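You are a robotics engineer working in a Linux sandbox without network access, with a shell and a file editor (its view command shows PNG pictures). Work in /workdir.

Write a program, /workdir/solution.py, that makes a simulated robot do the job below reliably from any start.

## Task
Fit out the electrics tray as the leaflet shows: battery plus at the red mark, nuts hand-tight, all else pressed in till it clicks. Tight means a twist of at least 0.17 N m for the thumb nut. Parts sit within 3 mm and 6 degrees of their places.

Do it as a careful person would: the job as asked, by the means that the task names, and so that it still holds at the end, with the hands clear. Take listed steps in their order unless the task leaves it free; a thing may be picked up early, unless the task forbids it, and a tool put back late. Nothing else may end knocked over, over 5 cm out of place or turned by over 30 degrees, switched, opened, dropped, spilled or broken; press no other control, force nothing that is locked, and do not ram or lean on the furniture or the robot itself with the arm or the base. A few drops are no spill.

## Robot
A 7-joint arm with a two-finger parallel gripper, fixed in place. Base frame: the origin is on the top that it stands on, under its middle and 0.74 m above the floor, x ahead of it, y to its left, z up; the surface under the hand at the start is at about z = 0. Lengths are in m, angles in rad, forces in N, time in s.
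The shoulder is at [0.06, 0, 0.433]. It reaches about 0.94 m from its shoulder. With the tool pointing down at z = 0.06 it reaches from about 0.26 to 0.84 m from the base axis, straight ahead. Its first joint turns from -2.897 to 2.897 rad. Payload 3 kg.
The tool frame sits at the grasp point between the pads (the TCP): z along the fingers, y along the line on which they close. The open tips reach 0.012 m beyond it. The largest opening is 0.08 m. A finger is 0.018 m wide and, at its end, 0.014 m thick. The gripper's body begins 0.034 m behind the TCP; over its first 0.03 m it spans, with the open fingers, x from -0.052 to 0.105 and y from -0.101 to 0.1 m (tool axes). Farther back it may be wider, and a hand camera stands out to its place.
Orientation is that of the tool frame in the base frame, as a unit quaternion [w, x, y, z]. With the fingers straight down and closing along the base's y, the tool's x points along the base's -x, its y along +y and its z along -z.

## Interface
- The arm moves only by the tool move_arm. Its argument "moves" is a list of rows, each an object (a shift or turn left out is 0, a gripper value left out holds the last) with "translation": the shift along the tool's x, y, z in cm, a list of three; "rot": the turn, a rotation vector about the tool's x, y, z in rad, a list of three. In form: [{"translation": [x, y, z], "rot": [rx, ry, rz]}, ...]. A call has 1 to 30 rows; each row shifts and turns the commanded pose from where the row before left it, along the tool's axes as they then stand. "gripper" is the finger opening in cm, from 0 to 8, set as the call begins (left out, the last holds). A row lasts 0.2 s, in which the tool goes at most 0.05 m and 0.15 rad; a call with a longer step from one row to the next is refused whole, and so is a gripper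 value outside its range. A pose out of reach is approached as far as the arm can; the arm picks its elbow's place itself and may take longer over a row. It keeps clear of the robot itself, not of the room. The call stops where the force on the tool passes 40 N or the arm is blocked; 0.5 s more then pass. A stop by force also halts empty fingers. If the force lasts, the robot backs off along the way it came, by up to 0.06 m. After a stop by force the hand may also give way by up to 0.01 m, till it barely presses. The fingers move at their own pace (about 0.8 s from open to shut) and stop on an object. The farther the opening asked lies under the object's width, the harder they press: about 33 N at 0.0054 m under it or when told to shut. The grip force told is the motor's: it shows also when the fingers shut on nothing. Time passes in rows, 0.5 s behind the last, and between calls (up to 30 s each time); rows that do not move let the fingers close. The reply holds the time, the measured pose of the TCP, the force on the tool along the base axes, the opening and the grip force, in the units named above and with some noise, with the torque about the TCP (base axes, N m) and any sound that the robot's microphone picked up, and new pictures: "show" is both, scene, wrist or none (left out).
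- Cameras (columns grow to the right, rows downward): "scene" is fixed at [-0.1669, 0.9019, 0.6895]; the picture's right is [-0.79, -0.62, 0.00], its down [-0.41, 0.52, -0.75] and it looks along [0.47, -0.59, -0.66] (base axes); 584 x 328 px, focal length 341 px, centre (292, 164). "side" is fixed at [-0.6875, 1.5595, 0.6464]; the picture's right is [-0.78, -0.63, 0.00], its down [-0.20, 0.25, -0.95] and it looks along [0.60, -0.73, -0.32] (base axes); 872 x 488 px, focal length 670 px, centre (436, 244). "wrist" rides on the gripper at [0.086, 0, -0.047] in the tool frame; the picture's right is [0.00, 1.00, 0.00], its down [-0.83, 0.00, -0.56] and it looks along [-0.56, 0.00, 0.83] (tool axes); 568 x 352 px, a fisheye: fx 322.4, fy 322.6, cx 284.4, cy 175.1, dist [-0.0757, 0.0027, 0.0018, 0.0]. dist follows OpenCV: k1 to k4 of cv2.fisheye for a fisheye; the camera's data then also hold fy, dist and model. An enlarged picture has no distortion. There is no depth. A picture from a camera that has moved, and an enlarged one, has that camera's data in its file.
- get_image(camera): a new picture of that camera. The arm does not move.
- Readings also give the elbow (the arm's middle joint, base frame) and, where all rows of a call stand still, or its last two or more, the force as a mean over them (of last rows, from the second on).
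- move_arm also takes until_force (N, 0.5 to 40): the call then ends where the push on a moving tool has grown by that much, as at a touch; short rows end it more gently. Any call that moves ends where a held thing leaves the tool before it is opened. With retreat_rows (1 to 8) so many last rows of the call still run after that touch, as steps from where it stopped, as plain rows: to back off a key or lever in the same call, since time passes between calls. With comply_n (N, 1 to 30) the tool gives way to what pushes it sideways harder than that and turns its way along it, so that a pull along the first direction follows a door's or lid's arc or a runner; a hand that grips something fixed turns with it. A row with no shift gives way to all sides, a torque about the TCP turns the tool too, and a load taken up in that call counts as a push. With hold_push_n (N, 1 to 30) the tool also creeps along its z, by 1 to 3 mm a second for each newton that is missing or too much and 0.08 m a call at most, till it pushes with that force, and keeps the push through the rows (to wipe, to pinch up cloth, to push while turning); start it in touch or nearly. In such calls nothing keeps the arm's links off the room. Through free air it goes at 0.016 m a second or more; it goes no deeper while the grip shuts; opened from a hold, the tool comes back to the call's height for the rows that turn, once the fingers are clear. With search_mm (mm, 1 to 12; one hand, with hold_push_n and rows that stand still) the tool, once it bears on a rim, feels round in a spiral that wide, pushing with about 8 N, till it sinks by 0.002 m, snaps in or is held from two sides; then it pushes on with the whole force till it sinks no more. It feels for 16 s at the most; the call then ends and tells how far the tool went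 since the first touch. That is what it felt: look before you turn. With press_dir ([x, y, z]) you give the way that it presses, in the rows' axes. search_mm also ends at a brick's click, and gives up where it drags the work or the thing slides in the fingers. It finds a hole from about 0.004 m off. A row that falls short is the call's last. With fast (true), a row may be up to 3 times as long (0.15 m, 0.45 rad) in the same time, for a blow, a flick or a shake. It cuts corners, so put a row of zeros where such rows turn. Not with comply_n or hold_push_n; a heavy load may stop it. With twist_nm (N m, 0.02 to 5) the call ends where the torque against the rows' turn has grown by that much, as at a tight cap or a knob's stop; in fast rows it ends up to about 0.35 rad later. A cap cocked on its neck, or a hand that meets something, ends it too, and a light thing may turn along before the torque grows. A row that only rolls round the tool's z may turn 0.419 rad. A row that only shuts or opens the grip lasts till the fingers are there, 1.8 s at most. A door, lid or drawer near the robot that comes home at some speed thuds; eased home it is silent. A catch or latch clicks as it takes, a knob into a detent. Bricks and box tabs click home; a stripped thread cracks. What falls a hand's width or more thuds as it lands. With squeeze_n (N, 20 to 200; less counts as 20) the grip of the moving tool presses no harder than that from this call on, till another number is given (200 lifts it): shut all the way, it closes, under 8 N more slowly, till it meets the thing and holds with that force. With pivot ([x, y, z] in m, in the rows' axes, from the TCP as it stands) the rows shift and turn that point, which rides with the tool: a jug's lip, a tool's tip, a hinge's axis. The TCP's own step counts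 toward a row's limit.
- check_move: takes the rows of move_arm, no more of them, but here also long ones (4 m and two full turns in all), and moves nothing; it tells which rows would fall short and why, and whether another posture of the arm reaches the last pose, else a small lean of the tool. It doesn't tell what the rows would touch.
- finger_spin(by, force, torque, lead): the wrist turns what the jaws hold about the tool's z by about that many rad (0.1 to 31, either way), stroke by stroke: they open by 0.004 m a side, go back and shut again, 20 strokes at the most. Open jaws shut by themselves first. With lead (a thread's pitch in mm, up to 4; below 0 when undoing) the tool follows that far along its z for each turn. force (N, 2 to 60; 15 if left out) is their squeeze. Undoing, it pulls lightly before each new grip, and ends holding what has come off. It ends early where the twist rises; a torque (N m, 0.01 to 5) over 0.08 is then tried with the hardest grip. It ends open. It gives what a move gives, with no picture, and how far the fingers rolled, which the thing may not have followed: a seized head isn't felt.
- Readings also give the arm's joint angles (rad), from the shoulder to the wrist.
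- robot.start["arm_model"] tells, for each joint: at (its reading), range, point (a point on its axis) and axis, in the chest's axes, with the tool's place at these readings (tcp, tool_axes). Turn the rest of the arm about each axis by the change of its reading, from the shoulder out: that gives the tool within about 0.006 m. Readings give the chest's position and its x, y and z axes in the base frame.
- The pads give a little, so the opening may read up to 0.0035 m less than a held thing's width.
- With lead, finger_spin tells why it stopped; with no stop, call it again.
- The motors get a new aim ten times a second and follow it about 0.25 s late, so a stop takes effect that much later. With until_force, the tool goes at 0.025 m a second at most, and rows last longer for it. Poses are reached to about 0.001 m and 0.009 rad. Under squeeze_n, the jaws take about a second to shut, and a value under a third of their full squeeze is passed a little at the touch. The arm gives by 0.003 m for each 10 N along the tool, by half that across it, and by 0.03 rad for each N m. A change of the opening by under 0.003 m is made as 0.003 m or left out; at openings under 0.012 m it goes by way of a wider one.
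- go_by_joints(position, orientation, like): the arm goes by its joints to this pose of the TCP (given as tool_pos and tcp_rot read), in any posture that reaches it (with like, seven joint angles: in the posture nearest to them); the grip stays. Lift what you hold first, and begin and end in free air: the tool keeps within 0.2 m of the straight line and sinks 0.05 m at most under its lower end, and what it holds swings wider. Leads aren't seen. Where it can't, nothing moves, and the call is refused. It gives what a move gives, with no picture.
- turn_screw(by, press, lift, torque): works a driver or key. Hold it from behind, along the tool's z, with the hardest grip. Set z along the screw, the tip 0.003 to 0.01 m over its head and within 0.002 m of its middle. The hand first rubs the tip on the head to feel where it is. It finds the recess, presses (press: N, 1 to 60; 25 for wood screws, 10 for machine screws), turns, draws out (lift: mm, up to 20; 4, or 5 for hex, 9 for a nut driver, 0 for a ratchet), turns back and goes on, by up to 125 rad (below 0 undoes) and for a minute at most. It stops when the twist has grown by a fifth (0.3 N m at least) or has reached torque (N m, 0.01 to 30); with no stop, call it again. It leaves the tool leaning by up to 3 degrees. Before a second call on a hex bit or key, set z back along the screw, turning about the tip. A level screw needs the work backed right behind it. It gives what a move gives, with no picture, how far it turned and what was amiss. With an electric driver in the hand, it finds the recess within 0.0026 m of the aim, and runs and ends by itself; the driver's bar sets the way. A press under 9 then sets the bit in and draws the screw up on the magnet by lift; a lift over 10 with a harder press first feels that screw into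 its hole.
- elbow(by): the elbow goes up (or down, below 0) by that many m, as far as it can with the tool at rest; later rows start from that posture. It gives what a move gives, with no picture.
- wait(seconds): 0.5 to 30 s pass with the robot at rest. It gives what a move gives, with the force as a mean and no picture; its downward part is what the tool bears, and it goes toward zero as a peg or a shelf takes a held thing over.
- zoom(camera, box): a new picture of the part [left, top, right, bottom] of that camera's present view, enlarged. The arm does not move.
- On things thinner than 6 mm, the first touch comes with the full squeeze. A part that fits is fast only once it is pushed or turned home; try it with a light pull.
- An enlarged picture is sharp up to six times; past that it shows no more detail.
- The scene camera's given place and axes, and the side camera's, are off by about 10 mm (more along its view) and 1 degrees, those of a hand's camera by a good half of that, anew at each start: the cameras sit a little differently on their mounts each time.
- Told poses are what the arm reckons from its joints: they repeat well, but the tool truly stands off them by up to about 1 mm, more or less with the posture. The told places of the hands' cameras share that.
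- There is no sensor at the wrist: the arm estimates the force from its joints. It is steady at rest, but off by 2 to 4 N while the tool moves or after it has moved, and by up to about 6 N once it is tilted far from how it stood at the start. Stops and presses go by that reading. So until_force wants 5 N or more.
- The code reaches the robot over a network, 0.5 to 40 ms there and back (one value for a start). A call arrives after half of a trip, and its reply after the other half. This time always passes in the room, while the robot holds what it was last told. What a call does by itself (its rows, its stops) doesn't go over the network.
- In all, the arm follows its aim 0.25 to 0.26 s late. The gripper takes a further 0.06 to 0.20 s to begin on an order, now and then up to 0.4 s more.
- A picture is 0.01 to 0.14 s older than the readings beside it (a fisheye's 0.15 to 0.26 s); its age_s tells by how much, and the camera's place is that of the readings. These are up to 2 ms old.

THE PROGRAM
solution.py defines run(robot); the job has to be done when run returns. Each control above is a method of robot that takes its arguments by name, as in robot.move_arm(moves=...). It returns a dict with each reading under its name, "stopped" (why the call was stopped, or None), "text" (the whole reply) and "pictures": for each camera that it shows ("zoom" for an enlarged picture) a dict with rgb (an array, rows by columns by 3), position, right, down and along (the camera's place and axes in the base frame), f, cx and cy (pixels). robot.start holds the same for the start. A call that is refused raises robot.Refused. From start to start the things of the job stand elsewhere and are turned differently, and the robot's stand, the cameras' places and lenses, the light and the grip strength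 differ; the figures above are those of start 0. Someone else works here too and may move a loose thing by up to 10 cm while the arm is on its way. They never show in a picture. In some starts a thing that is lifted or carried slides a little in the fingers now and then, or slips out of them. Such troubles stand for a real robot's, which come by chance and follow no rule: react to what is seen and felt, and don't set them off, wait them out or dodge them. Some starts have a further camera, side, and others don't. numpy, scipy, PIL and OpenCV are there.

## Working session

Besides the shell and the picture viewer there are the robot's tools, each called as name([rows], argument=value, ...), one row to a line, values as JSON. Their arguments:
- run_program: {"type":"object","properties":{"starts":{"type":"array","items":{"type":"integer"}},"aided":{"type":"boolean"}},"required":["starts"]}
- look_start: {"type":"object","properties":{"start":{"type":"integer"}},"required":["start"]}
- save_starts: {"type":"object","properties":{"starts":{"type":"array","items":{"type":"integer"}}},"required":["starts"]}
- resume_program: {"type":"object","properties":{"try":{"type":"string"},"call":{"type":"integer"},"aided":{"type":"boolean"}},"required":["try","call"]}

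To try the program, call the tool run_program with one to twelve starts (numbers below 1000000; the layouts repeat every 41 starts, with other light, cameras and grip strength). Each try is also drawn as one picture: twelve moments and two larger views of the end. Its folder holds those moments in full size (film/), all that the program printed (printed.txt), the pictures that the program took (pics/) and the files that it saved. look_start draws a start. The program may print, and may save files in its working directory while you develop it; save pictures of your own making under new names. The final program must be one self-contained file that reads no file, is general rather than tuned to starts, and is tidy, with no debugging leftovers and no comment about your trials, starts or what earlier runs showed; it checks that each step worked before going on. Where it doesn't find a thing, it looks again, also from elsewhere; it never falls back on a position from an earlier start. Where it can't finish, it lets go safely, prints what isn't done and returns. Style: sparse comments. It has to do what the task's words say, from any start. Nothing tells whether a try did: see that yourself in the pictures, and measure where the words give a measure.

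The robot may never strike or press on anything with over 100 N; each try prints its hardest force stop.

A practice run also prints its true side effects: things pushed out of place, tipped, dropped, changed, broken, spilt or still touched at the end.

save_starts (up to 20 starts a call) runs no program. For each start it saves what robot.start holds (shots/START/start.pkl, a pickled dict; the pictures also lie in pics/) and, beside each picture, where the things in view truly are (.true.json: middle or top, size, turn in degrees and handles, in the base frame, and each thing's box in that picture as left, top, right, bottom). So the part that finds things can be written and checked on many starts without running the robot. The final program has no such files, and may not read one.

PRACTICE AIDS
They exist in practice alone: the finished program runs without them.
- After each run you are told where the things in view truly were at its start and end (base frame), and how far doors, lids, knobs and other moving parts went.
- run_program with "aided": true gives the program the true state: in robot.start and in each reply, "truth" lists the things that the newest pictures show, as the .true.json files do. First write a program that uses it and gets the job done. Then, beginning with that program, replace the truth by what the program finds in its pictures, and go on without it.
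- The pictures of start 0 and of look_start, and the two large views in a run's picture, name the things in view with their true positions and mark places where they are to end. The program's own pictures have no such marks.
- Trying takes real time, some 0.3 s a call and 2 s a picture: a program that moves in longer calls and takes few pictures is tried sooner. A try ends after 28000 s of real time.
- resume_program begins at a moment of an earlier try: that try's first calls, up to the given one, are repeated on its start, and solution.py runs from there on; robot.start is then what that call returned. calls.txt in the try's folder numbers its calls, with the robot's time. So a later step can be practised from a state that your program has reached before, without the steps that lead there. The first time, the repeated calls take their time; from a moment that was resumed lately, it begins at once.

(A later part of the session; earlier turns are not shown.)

run_program(starts=[41,50,63,46,47,53,73,77,45,52], aided=true)

```text
start 41: the program ran to its end; ended at 2731 s after 1358 calls; force stops 1, the hardest at 40 N; side effects: none; picture: runs/040_start41/film.png
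truly, at the start (base frame, m): scooter battery middle [0.395, 0.545, 0.056], turned -90.0 degrees; hold-down bar middle [0.32, 0.632, 0.015], turned 176.0 degrees; five amp fuse middle [0.275, 0.007, 0.018], turned -90.0 degrees; ten amp fuse middle [0.252, 0.084, 0.012], turned 150.0 degrees; fifteen amp fuse middle [0.302, -0.088, 0.009], turned -77.0 degrees; ten amp fuse middle [0.363, 0.052, 0.012], turned 62.0 degrees; twenty amp fuse middle [0.478, 0.0, 0.003], turned 18.0 degrees; thirty amp fuse middle [0.295, 0.054, 0.012], turned -68.0 degrees; thumb nut middle [0.247, 0.591, 0.017], turned 101.0 degrees; thumb nut middle [0.27, 0.521, 0.017], turned 170.0 degrees; terminal cap middle [0.145, 0.683, 0.008], turned -162.0 degrees; terminal cap middle [0.277, 0.456, 0.017], turned 107.0 degrees; square relay middle [0.394, 0.098, 0.028], turned 168.0 degrees; square relay middle [0.463, -0.061, 0.012], turned -175.0 degrees; ignition unit middle [0.471, 0.086, 0.02], turned 90.0 degrees; finned regulator middle [0.4, -0.02, 0.028], turned -90.0 degrees
truly, at the end (base frame, m): scooter battery middle [0.342, 0.325, 0.072], turned -90.0 degrees; hold-down bar middle [0.352, 0.325, 0.116], turned 90.0 degrees; five amp fuse middle [0.237, 0.388, 0.034], turned -90.0 degrees; ten amp fuse middle [0.237, 0.328, 0.034], turned 91.0 degrees; fifteen amp fuse middle [0.237, 0.348, 0.034], turned -90.0 degrees; ten amp fuse middle [0.237, 0.368, 0.034], turned 90.0 degrees; twenty amp fuse middle [0.237, 0.308, 0.034], turned 90.0 degrees; thirty amp fuse middle [0.237, 0.288, 0.035], turned 90.0 degrees; thumb nut middle [0.352, 0.255, 0.121], turned 114.0 degrees; thumb nut middle [0.352, 0.395, 0.121], turned -98.0 degrees; terminal cap middle [0.145,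 0.683, 0.008], turned -162.0 degrees; terminal cap middle [0.277, 0.456, 0.017], turned 107.0 degrees; square relay middle [0.289, 0.38, 0.044], turned 90.0 degrees; square relay middle [0.289, 0.315, 0.044], turned 90.0 degrees; ignition unit middle [0.343, 0.185, 0.052], turned -89.0 degrees; finned regulator middle [0.245, 0.185, 0.044], turned -90.0 degrees
SEGMENT 3
Setback: the fingers missed the thumb nut
Stopped: the nuts did not come tight
Not fitted: red cap, black cap
robot 2731 s, real 3594 s, cpu 196 s, calls 1354

start 50: the program ran to its end; ended at 2777 s after 1300 calls; force stops 0; side effects: none; picture: runs/040_start50/film.png
truly, at the start (base frame, m): scooter battery middle [0.345, 0.645, 0.056], turned -90.0 degrees; hold-down bar middle [0.275, 0.645, 0.022], turned -90.0 degrees; five amp fuse middle [0.269, 0.022, 0.012], turned -73.0 degrees; ten amp fuse middle [0.356, 0.04, 0.012], turned -67.0 degrees; fifteen amp fuse middle [0.406, 0.082, 0.003], turned -99.0 degrees; ten amp fuse middle [0.249, 0.114, 0.012], turned 18.0 degrees; twenty amp fuse middle [0.319, 0.035, 0.012], turned -153.0 degrees; thirty amp fuse middle [0.365, 0.122, 0.012], turned 120.0 degrees; thumb nut middle [0.22, 0.69, 0.017], turned -90.0 degrees; thumb nut middle [0.233, 0.621, 0.017], turned 158.0 degrees; terminal cap middle [0.144, 0.779, 0.008], turned -8.0 degrees; terminal cap middle [0.353, 0.731, 0.017], turned -160.0 degrees; square relay middle [0.285, 0.19, 0.028], turned -90.0 degrees; square relay middle [0.415, 0.126, 0.012], turned -15.0 degrees; ignition unit middle [0.35, 0.175, 0.036], turned -90.0 degrees; finned regulator middle [0.35, 0.08, 0.028], turned -90.0 degrees
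truly, at the end (base frame, m): scooter battery middle [0.295, 0.426, 0.072], turned -90.0 degrees; hold-down bar middle [0.303, 0.425, 0.116], turned -90.0 degrees; five amp fuse middle [0.188, 0.488, 0.034], turned -89.0 degrees; ten amp fuse middle [0.188, 0.468, 0.034], turned 90.0 degrees; fifteen amp fuse middle [0.188, 0.448, 0.034], turned 89.0 degrees; ten amp fuse middle [0.188, 0.428, 0.034], turned 91.0 degrees; twenty amp fuse middle [0.188, 0.408, 0.034], turned 89.0 degrees; thirty amp fuse middle [0.188, 0.388, 0.034], turned 90.0 degrees; thumb nut middle [0.303, 0.355, 0.121], turned -91.0 degrees; thumb nut middle [0.303, 0.495, 0.121], turned -166.0 degrees; terminal cap middle [0.144, 0.779, 0.008], turned -8.0 degrees; terminal cap middle [0.354, 0.731, 0.017], turned -160.0 degrees; square relay middle [0.24, 0.415, 0.044], turned -90.0 degrees; square relay middle [0.24, 0.48, 0.044], turned 90.0 degrees; ignition unit middle [0.294, 0.285, 0.052], turned -90.0 degrees; finned regulator middle [0.196, 0.285, 0.044], turned -90.0 degrees
SEGMENT 3
Setback: the fingers met something beside the 30 A fuse
Setback: the arm was stopped on its way
Setback: the fingers met something beside the 15 A fuse
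Setback: there is no clear way to a place
Stopped: the nuts did not come tight
Not fitted: red cap, black cap
robot 2777 s, real 3553 s, cpu 366 s, calls 1300

start 63: the program ran to its end; ended at 2634 s after 1720 calls; force stops 0; side effects: none; picture: runs/040_start63/film.png
truly, at the start (base frame, m): scooter battery middle [0.735, 0.177, 0.056], turned -135.0 degrees; hold-down bar middle [0.685, 0.206, 0.022], turned -137.0 degrees; five amp fuse middle [0.277, -0.143, 0.012], turned 2.0 degrees; ten amp fuse middle [0.337, -0.025, 0.012], turned 134.0 degrees; fifteen amp fuse middle [0.302, -0.168, 0.012], turned 43.0 degrees; ten amp fuse middle [0.251, -0.221, 0.012], turned -147.0 degrees; twenty amp fuse middle [0.294, -0.271, 0.007], turned -136.0 degrees; thirty amp fuse middle [0.283, -0.245, 0.012], turned -98.0 degrees; thumb nut middle [0.656, 0.297, 0.017], turned 83.0 degrees; thumb nut middle [0.56, 0.246, 0.017], turned 133.0 degrees; terminal cap middle [0.757, 0.367, 0.008], turned 6.0 degrees; terminal cap middle [0.815, 0.273, 0.008], turned -110.0 degrees; square relay middle [0.507, -0.152, 0.012], turned 92.0 degrees; square relay middle [0.403, -0.187, 0.028], turned 177.0 degrees; ignition unit middle [0.584, -0.087, 0.012], turned 87.0 degrees; finned regulator middle [0.339, -0.226, 0.028], turned -135.0 degrees
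truly, at the end (base frame, m): scooter battery middle [0.736, 0.177, 0.056], turned -135.0 degrees; hold-down bar middle [0.686, 0.206, 0.022], turned -137.0 degrees; five amp fuse middle [0.514, 0.177, 0.034], turned 47.0 degrees; ten amp fuse middle [0.472, 0.135, 0.034], turned 45.0 degrees; fifteen amp fuse middle [0.486, 0.149, 0.034], turned -135.0 degrees; ten amp fuse middle [0.5, 0.163, 0.034], turned 45.0 degrees; twenty amp fuse middle [0.457, 0.121, 0.034], turned 46.0 degrees; thirty amp fuse middle [0.443, 0.107, 0.034], turned -133.0 degrees; thumb nut middle [0.657, 0.297, 0.017], turned 83.0 degrees; thumb nut middle [0.561, 0.246, 0.017], turned 133.0 degrees; terminal cap middle [0.757, 0.367, 0.008], turned 6.0 degrees; terminal cap middle [0.815, 0.273, 0.008], turned -110.0 degrees; square relay middle [0.508, -0.152, 0.012], turned 92.0 degrees; square relay middle [0.404, -0.187, 0.028], turned 177.0 degrees; ignition unit middle [0.584, -0.087, 0.012], turned 87.0 degrees; finned regulator middle [0.34, -0.226, 0.028], turned -135.0 degrees
SEGMENT 3
robot 2634 s, real 4358 s, cpu 141 s, calls 1719

start 46: the program ran to its end; ended at 2242 s after 1179 calls; force stops 1, the hardest at 40 N; side effects: none; picture: runs/040_start46/film.png
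truly, at the start (base frame, m): scooter battery middle [0.395, 0.645, 0.056], turned -90.0 degrees; hold-down bar middle [0.325, 0.645, 0.022], turned -90.0 degrees; five amp fuse middle [0.305, 0.083, 0.012], turned -7.0 degrees; ten amp fuse middle [0.305, 0.122, 0.012], turned -177.0 degrees; fifteen amp fuse middle [0.275, 0.045, 0.018], turned -90.0 degrees; ten amp fuse middle [0.275, 0.138, 0.018], turned -90.0 degrees; twenty amp fuse middle [0.362, 0.083, 0.012], turned -8.0 degrees; thirty amp fuse middle [0.353, 0.012, 0.007], turned -90.0 degrees; thumb nut middle [0.223, 0.726, 0.017], turned 176.0 degrees; thumb nut middle [0.246, 0.604, 0.017], turned 89.0 degrees; terminal cap middle [0.225, 0.807, 0.008], turned -158.0 degrees; terminal cap middle [0.235, 0.561, 0.017], turned -91.0 degrees; square relay middle [0.475, 0.192, 0.012], turned -81.0 degrees; square relay middle [0.335, 0.125, 0.028], turned -90.0 degrees; ignition unit middle [0.4, 0.175, 0.036], turned -90.0 degrees; finned regulator middle [0.4, 0.08, 0.028], turned -90.0 degrees
truly, at the end (base frame, m): scooter battery middle [0.344, 0.424, 0.072], turned -90.0 degrees; hold-down bar middle [0.353, 0.425, 0.116], turned -90.0 degrees; five amp fuse middle [0.238, 0.488, 0.034], turned -90.0 degrees; ten amp fuse middle [0.238, 0.468, 0.034], turned -89.0 degrees; fifteen amp fuse middle [0.238, 0.448, 0.034], turned -90.0 degrees; ten amp fuse middle [0.238, 0.428, 0.034], turned 90.0 degrees; twenty amp fuse middle [0.238, 0.408, 0.034], turned -90.0 degrees; thirty amp fuse middle [0.238, 0.388, 0.034], turned -91.0 degrees; thumb nut middle [0.353, 0.355, 0.121], turned -140.0 degrees; thumb nut middle [0.353, 0.495, 0.121], turned 66.0 degrees; terminal cap middle [0.335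, 0.464, 0.119], turned -103.0 degrees; terminal cap middle [0.335, 0.384, 0.119], turned 157.0 degrees; square relay middle [0.29, 0.48, 0.044], turned 89.0 degrees; square relay middle [0.29, 0.415, 0.044], turned -90.0 degrees; ignition unit middle [0.343, 0.285, 0.052], turned -90.0 degrees; finned regulator middle [0.245, 0.285, 0.044], turned 89.0 degrees
SEGMENT 3
Setback: the flasher slipped from the fingers
Setback: the arm was stopped on its way
The tray is fitted out.
robot 2242 s, real 2930 s, cpu 160 s, calls 1179

start 47: the program ran to its end; ended at 2838 s after 1400 calls; force stops 1, the hardest at 40 N; side effects: none; picture: runs/040_start47/film.png
truly, at the start (base frame, m): scooter battery middle [0.395, 0.445, 0.056], turned -90.0 degrees; hold-down bar middle [0.325, 0.445, 0.022], turned -90.0 degrees; five amp fuse middle [0.409, -0.081, 0.012], turned 75.0 degrees; ten amp fuse middle [0.431, -0.2, 0.003], turned -110.0 degrees; fifteen amp fuse middle [0.386, -0.177, 0.012], turned -81.0 degrees; ten amp fuse middle [0.279, -0.078, 0.019], turned 40.0 degrees; twenty amp fuse middle [0.275, -0.031, 0.018], turned -90.0 degrees; thirty amp fuse middle [0.282, -0.174, 0.012], turned -52.0 degrees; thumb nut middle [0.27, 0.527, 0.017], turned 165.0 degrees; thumb nut middle [0.228, 0.365, 0.017], turned -80.0 degrees; terminal cap middle [0.143, 0.603, 0.008], turned -94.0 degrees; terminal cap middle [0.283, 0.357, 0.017], turned 166.0 degrees; square relay middle [0.411, 0.229, 0.021], turned -106.0 degrees; square relay middle [0.335, -0.075, 0.028], turned -90.0 degrees; ignition unit middle [0.479, -0.033, 0.012], turned 166.0 degrees; finned regulator middle [0.4, -0.12, 0.028], turned -90.0 degrees
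truly, at the end (base frame, m): scooter battery middle [0.342, 0.224, 0.072], turned -90.0 degrees; hold-down bar middle [0.351, 0.225, 0.116], turned -90.0 degrees; five amp fuse middle [0.237, 0.288, 0.034], turned -91.0 degrees; ten amp fuse middle [0.237, 0.268, 0.034], turned -91.0 degrees; fifteen amp fuse middle [0.237, 0.248, 0.034], turned -92.0 degrees; ten amp fuse middle [0.237, 0.228, 0.034], turned 92.0 degrees; twenty amp fuse middle [0.237, 0.208, 0.034], turned 91.0 degrees; thirty amp fuse middle [0.237, 0.188, 0.034], turned 90.0 degrees; thumb nut middle [0.352, 0.154, 0.121], turned 159.0 degrees; thumb nut middle [0.352, 0.294, 0.121], turned 0.0 degrees; terminal cap middle [0.143, 0.603, 0.008], turned -94.0 degrees; terminal cap middle [0.283, 0.357, 0.017], turned 166.0 degrees; square relay middle [0.289, 0.279, 0.044], turned -90.0 degrees; square relay middle [0.289, 0.215, 0.044], turned 90.0 degrees; ignition unit middle [0.343, 0.084, 0.052], turned -91.0 degrees; finned regulator middle [0.245, 0.085, 0.044], turned -90.0 degrees
SEGMENT 3
Setback: the arm found no way to a place
Setback: the arm was stopped on its way
Setback: the 20 A fuse slipped from the fingers
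Setback: the fingers missed the 15 A fuse
Stopped: the nuts did not come tight
Not fitted: red cap, black cap
robot 2838 s, real 3567 s, cpu 209 s, calls 1377

start 53: the program ran to its end; ended at 3130 s after 1658 calls; force stops 0; side effects: none; picture: runs/040_start53/film.png
truly, at the start (base frame, m): scooter battery middle [0.665, 0.106, 0.056], turned -135.0 degrees; hold-down bar middle [0.615, 0.155, 0.022], turned -135.0 degrees; five amp fuse middle [0.239, -0.31, 0.012], turned -76.0 degrees; ten amp fuse middle [0.228, -0.2, 0.012], turned -138.0 degrees; fifteen amp fuse middle [0.234, -0.244, 0.012], turned 75.0 degrees; ten amp fuse middle [0.239, -0.397, 0.003], turned 11.0 degrees; twenty amp fuse middle [0.244, -0.176, 0.012], turned -140.0 degrees; thirty amp fuse middle [0.237, -0.122, 0.012], turned -142.0 degrees; thumb nut middle [0.619, 0.259, 0.017], turned 6.0 degrees; thumb nut middle [0.535, 0.21, 0.017], turned 10.0 degrees; terminal cap middle [0.654, 0.346, 0.008], turned -126.0 degrees; terminal cap middle [0.424, 0.216, 0.008], turned -126.0 degrees; square relay middle [0.3, -0.173, 0.028], turned -135.0 degrees; square relay middle [0.255, -0.219, 0.028], turned -135.0 degrees; ignition unit middle [0.478, -0.204, 0.012], turned 161.0 degrees; finned regulator middle [0.291, -0.271, 0.028], turned -43.0 degrees
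truly, at the end (base frame, m): scooter battery middle [0.472, -0.013, 0.072], turned -135.0 degrees; hold-down bar middle [0.479, -0.02, 0.116], turned -135.0 degrees; five amp fuse middle [0.442, 0.106, 0.034], turned 45.0 degrees; ten amp fuse middle [0.399, 0.063, 0.034], turned 45.0 degrees; fifteen amp fuse middle [0.414, 0.078, 0.034], turned 45.0 degrees; ten amp fuse middle [0.428, 0.092, 0.034], turned -135.0 degrees; twenty amp fuse middle [0.385, 0.049, 0.034], turned 44.0 degrees; thirty amp fuse middle [0.371, 0.035, 0.034], turned 45.0 degrees; thumb nut middle [0.429, -0.07, 0.121], turned 105.0 degrees; thumb nut middle [0.528, 0.029, 0.121], turned -173.0 degrees; terminal cap middle [0.493, 0.022, 0.119], turned -146.0 degrees; terminal cap middle [0.437, -0.035, 0.119], turned -34.0 degrees; square relay middle [0.473, 0.063, 0.044], turned 44.0 degrees; square relay middle [0.427, 0.017, 0.044], turned -135.0 degrees; ignition unit middle [0.373, -0.113, 0.052], turned 45.0 degrees; finned regulator middle [0.304, -0.043, 0.044], turned 45.0 degrees
SEGMENT 3
Setback: the 30 A fuse slipped from the fingers
Setback: the fingers missed the 20 A fuse
Setback: the fingers met something beside the 20 A fuse
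Setback: the fingers met something beside the 15 A fuse
Setback: the arm was stopped on its way
The tray is fitted out.
robot 3130 s, real 3791 s, cpu 282 s, calls 1657

start 73: the program ran to its end; ended at 1792 s after 1051 calls; force stops 0; side effects: none; picture: runs/040_start73/film.png
truly, at the start (base frame, m): scooter battery middle [0.645, -0.345, 0.056], turned 180.0 degrees; hold-down bar middle [0.645, -0.275, 0.022], turned 180.0 degrees; five amp fuse middle [0.109, -0.333, 0.012], turned -146.0 degrees; ten amp fuse middle [0.191, -0.248, 0.012], turned -103.0 degrees; fifteen amp fuse middle [0.045, -0.225, 0.018], turned 180.0 degrees; ten amp fuse middle [0.007, -0.419, 0.003], turned -74.0 degrees; twenty amp fuse middle [0.015, -0.293, 0.007], turned 174.0 degrees; thirty amp fuse middle [-0.005, -0.224, 0.003], turned 164.0 degrees; thumb nut middle [0.703, -0.194, 0.017], turned 144.0 degrees; thumb nut middle [0.605, -0.22, 0.017], turned -180.0 degrees; terminal cap middle [0.688, -0.059, 0.008], turned 78.0 degrees; terminal cap middle [0.557, -0.244, 0.017], turned 177.0 degrees; square relay middle [0.19, -0.285, 0.028], turned 180.0 degrees; square relay middle [0.125, -0.285, 0.028], turned 180.0 degrees; ignition unit middle [0.329, -0.431, 0.012], turned -115.0 degrees; finned regulator middle [0.04, -0.355, 0.028], turned -44.0 degrees
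truly, at the end (base frame, m): scooter battery middle [0.424, -0.293, 0.072], turned 180.0 degrees; hold-down bar middle [0.424, -0.302, 0.116], turned 180.0 degrees; five amp fuse middle [0.488, -0.187, 0.034], turned 0.0 degrees; ten amp fuse middle [0.428, -0.187, 0.035], turned 179.0 degrees; fifteen amp fuse middle [0.448, -0.187, 0.034], turned 180.0 degrees; ten amp fuse middle [0.468, -0.187, 0.034], turned 0.0 degrees; twenty amp fuse middle [0.408, -0.187, 0.034], turned 0.0 degrees; thirty amp fuse middle [0.388, -0.187, 0.034], turned 179.0 degrees; thumb nut middle [0.354, -0.302, 0.121], turned 2.0 degrees; thumb nut middle [0.494, -0.302, 0.121], turned -124.0 degrees; terminal cap middle [0.464, -0.284, 0.119], turned -146.0 degrees; terminal cap middle [0.384, -0.284, 0.119], turned -89.0 degrees; square relay middle [0.479, -0.24, 0.044], turned 180.0 degrees; square relay middle [0.414, -0.239, 0.044], turned -180.0 degrees; ignition unit middle [0.284, -0.293, 0.052], turned 0.0 degrees; finned regulator middle [0.285, -0.195, 0.044], turned 180.0 degrees
SEGMENT 3
Setback: the fingers missed the 30 A fuse
The tray is fitted out.
robot 1792 s, real 2489 s, cpu 97 s, calls 1051

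start 77: the program ran to its end; ended at 1864 s after 1515 calls; force stops 1, the hardest at 40 N; side effects: none; picture: runs/040_start77/film.png
truly, at the start (base frame, m): scooter battery middle [0.645, -0.395, 0.056], turned 180.0 degrees; hold-down bar middle [0.707, -0.335, 0.02], turned 8.0 degrees; five amp fuse middle [0.101, -0.305, 0.012], turned -98.0 degrees; ten amp fuse middle [0.121, -0.422, 0.012], turned 8.0 degrees; twenty amp fuse middle [0.131, -0.387, 0.012], turned 142.0 degrees; thirty amp fuse middle [0.159, -0.334, 0.012], turned -178.0 degrees; thumb nut middle [0.671, -0.262, 0.017], turned 30.0 degrees; thumb nut middle [0.59, -0.288, 0.017], turned -125.0 degrees; terminal cap middle [0.697, -0.192, 0.017], turned -10.0 degrees; terminal cap middle [0.605, -0.215, 0.017], turned 180.0 degrees; square relay middle [0.19, -0.335, 0.028], turned -180.0 degrees; square relay middle [0.125, -0.335, 0.028], turned -180.0 degrees; ignition unit middle [0.235, -0.475, 0.012], turned 98.0 degrees; finned regulator middle [0.08, -0.4, 0.028], turned -180.0 degrees; round flasher middle [0.053, -0.281, 0.03], turned 65.0 degrees; fuse cover middle [0.125, -0.213, 0.021], turned -180.0 degrees
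truly, at the end (base frame, m): scooter battery middle [0.424, -0.344, 0.072], turned 180.0 degrees; hold-down bar middle [0.499, -0.065, 0.007], turned 23.0 degrees; five amp fuse middle [0.488, -0.237, 0.034], turned 180.0 degrees; ten amp fuse middle [0.468, -0.237, 0.034], turned -1.0 degrees; fifteen amp fuse middle [0.448, -0.237, 0.034], turned 0.0 degrees; ten amp fuse middle [0.428, -0.237, 0.034], turned 0.0 degrees; twenty amp fuse middle [0.408, -0.237, 0.034], turned 2.0 degrees; thirty amp fuse middle [0.388, -0.237, 0.034], turned 180.0 degrees; thumb nut middle [0.671, -0.262, 0.017], turned 30.0 degrees; thumb nut middle [0.59, -0.288, 0.017], turned -125.0 degrees; terminal cap middle [0.697, -0.192, 0.017], turned -10.0 degrees; terminal cap middle [0.605, -0.215, 0.017], turned 180.0 degrees; square relay middle [0.48, -0.289, 0.044], turned 0.0 degrees; square relay middle [0.415, -0.289, 0.044], turned 0.0 degrees; ignition unit middle [0.285, -0.343, 0.052], turned 1.0 degrees; finned regulator middle [0.285, -0.245, 0.044], turned -180.0 degrees
SEGMENT 3
Setback: the fingers met something beside the 30 A fuse
Setback: the arm was stopped on its way
Setback: there is no way to take hold of the bar
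Stopped: a step could not be finished
Not fitted: bar, thumb nut, thumb nut, red cap, black cap
robot 1864 s, real 2487 s, cpu 213 s, calls 1515

start 45: the program ran to its end; ended at 1028 s after 719 calls; force stops 2, the hardest at 51 N; side effects: el cover is still touched; picture: runs/040_start45/film.png
truly, at the start (base frame, m): scooter battery middle [0.345, 0.645, 0.056], turned -90.0 degrees; hold-down bar middle [0.275, 0.645, 0.022], turned -90.0 degrees; five amp fuse middle [0.249, 0.087, 0.012], turned 108.0 degrees; ten amp fuse middle [0.252, 0.156, 0.012], turned -165.0 degrees; fifteen amp fuse middle [0.342, 0.123, 0.012], turned -34.0 degrees; ten amp fuse middle [0.251, 0.208, 0.012], turned -144.0 degrees; twenty amp fuse middle [0.16, 0.217, 0.012], turned 102.0 degrees; thirty amp fuse middle [0.239, 0.021, 0.012], turned -105.0 degrees; thumb nut middle [0.186, 0.701, 0.017], turned -30.0 degrees; thumb nut middle [0.229, 0.566, 0.017], turned 19.0 degrees; terminal cap middle [0.227, 0.654, 0.017], turned -166.0 degrees; terminal cap middle [0.168, 0.629, 0.017], turned 160.0 degrees; square relay middle [0.43, 0.301, 0.012], turned 130.0 degrees; square relay middle [0.285, 0.125, 0.028], turned -90.0 degrees; ignition unit middle [0.428, 0.365, 0.012], turned 85.0 degrees; finned regulator middle [0.35, 0.08, 0.028], turned -90.0 degrees
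truly, at the end (base frame, m): scooter battery middle [0.345, 0.645, 0.056], turned -90.0 degrees; hold-down bar middle [0.275, 0.645, 0.022], turned -90.0 degrees; five amp fuse middle [0.187, 0.489, 0.034], turned -90.0 degrees; ten amp fuse middle [0.187, 0.468, 0.034], turned 90.0 degrees; fifteen amp fuse middle [0.187, 0.448, 0.034], turned 92.0 degrees; ten amp fuse middle [0.187, 0.428, 0.034], turned 91.0 degrees; twenty amp fuse middle [0.187, 0.408, 0.034], turned 91.0 degrees; thirty amp fuse middle [0.187, 0.388, 0.034], turned -90.0 degrees; thumb nut middle [0.186, 0.701, 0.017], turned -30.0 degrees; thumb nut middle [0.229, 0.566, 0.017], turned 19.0 degrees; terminal cap middle [0.227, 0.654, 0.017], turned -166.0 degrees; terminal cap middle [0.168, 0.629, 0.017], turned 160.0 degrees; square relay middle [0.43, 0.301, 0.012], turned 130.0 degrees; square relay middle [0.285, 0.125, 0.028], turned -90.0 degrees; ignition unit middle [0.428, 0.365, 0.012], turned 85.0 degrees; finned regulator middle [0.35, 0.08, 0.028], turned -90.0 degrees
SEGMENT 3
Setback: the fingers missed the 20 A fuse
Setback: the arm found no way to a place
Setback: the 5 A fuse slipped from the fingers
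Setback: there is no clear way to a place
Stopped: a step could not be finished
Not fitted: fuse cover, relay, relay, flasher, regulator, ignition unit, battery, bar, thumb nut, thumb nut, red cap, black cap
robot 1028 s, real 1380 s, cpu 144 s, calls 702

start 52: the program ran to its end; ended at 2787 s after 1729 calls; force stops 0; side effects: none; picture: runs/040_start52/film.png
truly, at the start (base frame, m): scooter battery middle [0.395, 0.545, 0.056], turned -90.0 degrees; hold-down bar middle [0.25, 0.456, 0.015], turned -1.0 degrees; five amp fuse middle [0.49, 0.02, 0.003], turned 7.0 degrees; fifteen amp fuse middle [0.368, -0.055, 0.012], turned -4.0 degrees; ten amp fuse middle [0.426, -0.005, 0.012], turned -78.0 degrees; twenty amp fuse middle [0.403, 0.028, 0.012], turned 179.0 degrees; thirty amp fuse middle [0.313, -0.092, 0.006], turned -90.0 degrees; thumb nut middle [0.252, 0.601, 0.017], turned 110.0 degrees; thumb nut middle [0.331, 0.526, 0.017], turned 96.0 degrees; terminal cap middle [0.251, 0.688, 0.008], turned 151.0 degrees; terminal cap middle [0.151, 0.518, 0.008], turned 54.0 degrees; square relay middle [0.368, 0.071, 0.021], turned 166.0 degrees; square relay middle [0.335, 0.025, 0.028], turned -90.0 degrees; ignition unit middle [0.464, 0.152, 0.027], turned -99.0 degrees; finned regulator middle [0.41, -0.079, 0.028], turned 96.0 degrees; round flasher middle [0.335, -0.04, 0.03], turned -90.0 degrees
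truly, at the end (base frame, m): scooter battery middle [0.343, 0.325, 0.072], turned -90.0 degrees; hold-down bar middle [0.352, 0.325, 0.116], turned 90.0 degrees; five amp fuse middle [0.237, 0.388, 0.034], turned -90.0 degrees; ten amp fuse middle [0.237, 0.328, 0.034], turned 89.0 degrees; fifteen amp fuse middle [0.237, 0.348, 0.034], turned -90.0 degrees; ten amp fuse middle [0.237, 0.368, 0.034], turned -91.0 degrees; twenty amp fuse middle [0.237, 0.308, 0.034], turned 91.0 degrees; thirty amp fuse middle [0.237, 0.288, 0.034], turned 90.0 degrees; thumb nut middle [0.352, 0.255, 0.121], turned -12.0 degrees; thumb nut middle [0.352, 0.395, 0.121], turned 2.0 degrees; terminal cap middle [0.334, 0.365, 0.119], turned 147.0 degrees; terminal cap middle [0.334, 0.285, 0.119], turned -58.0 degrees; square relay middle [0.29, 0.38, 0.044], turned -91.0 degrees; square relay middle [0.289, 0.315, 0.044], turned -90.0 degrees; ignition unit middle [0.343, 0.185, 0.052], turned -90.0 degrees; finned regulator middle [0.245, 0.185, 0.044], turned -90.0 degrees
SEGMENT 3
Setback: the arm was stopped on its way
Setback: the fingers missed the 10 A fuse
Setback: the arm found no way to a place
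The tray is fitted out.
robot 2787 s, real 3516 s, cpu 314 s, calls 1717
```

```bash
cd /workdir; ls; ls runs | tail -15; cat dev/lg.sh; wc -l src/*
```

```text
dev
pics
runs
shots
solution.py
src
start0
viz
038_start27
038_start28
038_start6
038_start9
039_start1
040_start41
040_start45
040_start46
040_start47
040_start50
040_start52
040_start53
040_start63
040_start73
040_start77
#!/bin/bash
# lg.sh run [from call] [to call]: compact log
awk -v a=${2:-0} -v b=${3:-99999} '$1+0>=a && $1+0<=b' /workdir/runs/$1/log.txt | python3 -c "
import sys,re
last=None;view=''
for l in sys.stdin:
    l=l.rstrip()
    m=re.match(r'\s*(\d+)\s+(\d+) (.*)',l)
    if not m: print(l); continue
    n,t,r=m.groups(); s=r.strip()
    if s.startswith('view'): view+='v'+s.split()[1]+' '; continue
    if s.startswith(('seek','release','= True','finish','pick ','recover')) and not (s.startswith('seek') and int(n)>70): continue
    r=re.sub(r'\s+',' ',r).replace('[ ','[').replace(' ]',']').replace('. ',' ').replace('.]',']').replace('stopped in row ','r').replace('[0 0 1] ','')
    r=re.sub(r'z\[([-\d.]+), ([-\d.]+), ([-\d.]+)\] ',lambda m:'' if float(m[3])>0.995 else 'z%s,%s,%s '%m.groups(),r)
    r=re.sub(r'next_step <[^>]*> \[[^\]]*\] =','next',r); r=re.sub(r'locate <[^>]*> _ =','locate',r); r=re.sub(r'^ ?(insert|park|set_down) \S+ \S+ \S+/\S+',r'\1',r); r=re.sub(r'descend \[[^\]]*\]/\S+','descend',r); r=re.sub(r'drive \[[^\]]*\]/\S+ \[[^\]]*\]','drive',r); r=r.replace('Find(','(').replace('Plan(','(')
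    if r==last: continue
    last=r; print(n,view+r.strip()[:190]); view=''
"
   178 src/10_geometry.py
   207 src/20_arm.py
   376 src/30_seeing.py
   145 src/40_bench.py
   127 src/45_parts.py
   185 src/47_search.py
   293 src/50_station.py
   135 src/60_planning.py
   322 src/62_planner.py
   192 src/70_lookout.py
   445 src/80_fitter.py
    11 src/90_run.py
  2616 total
```

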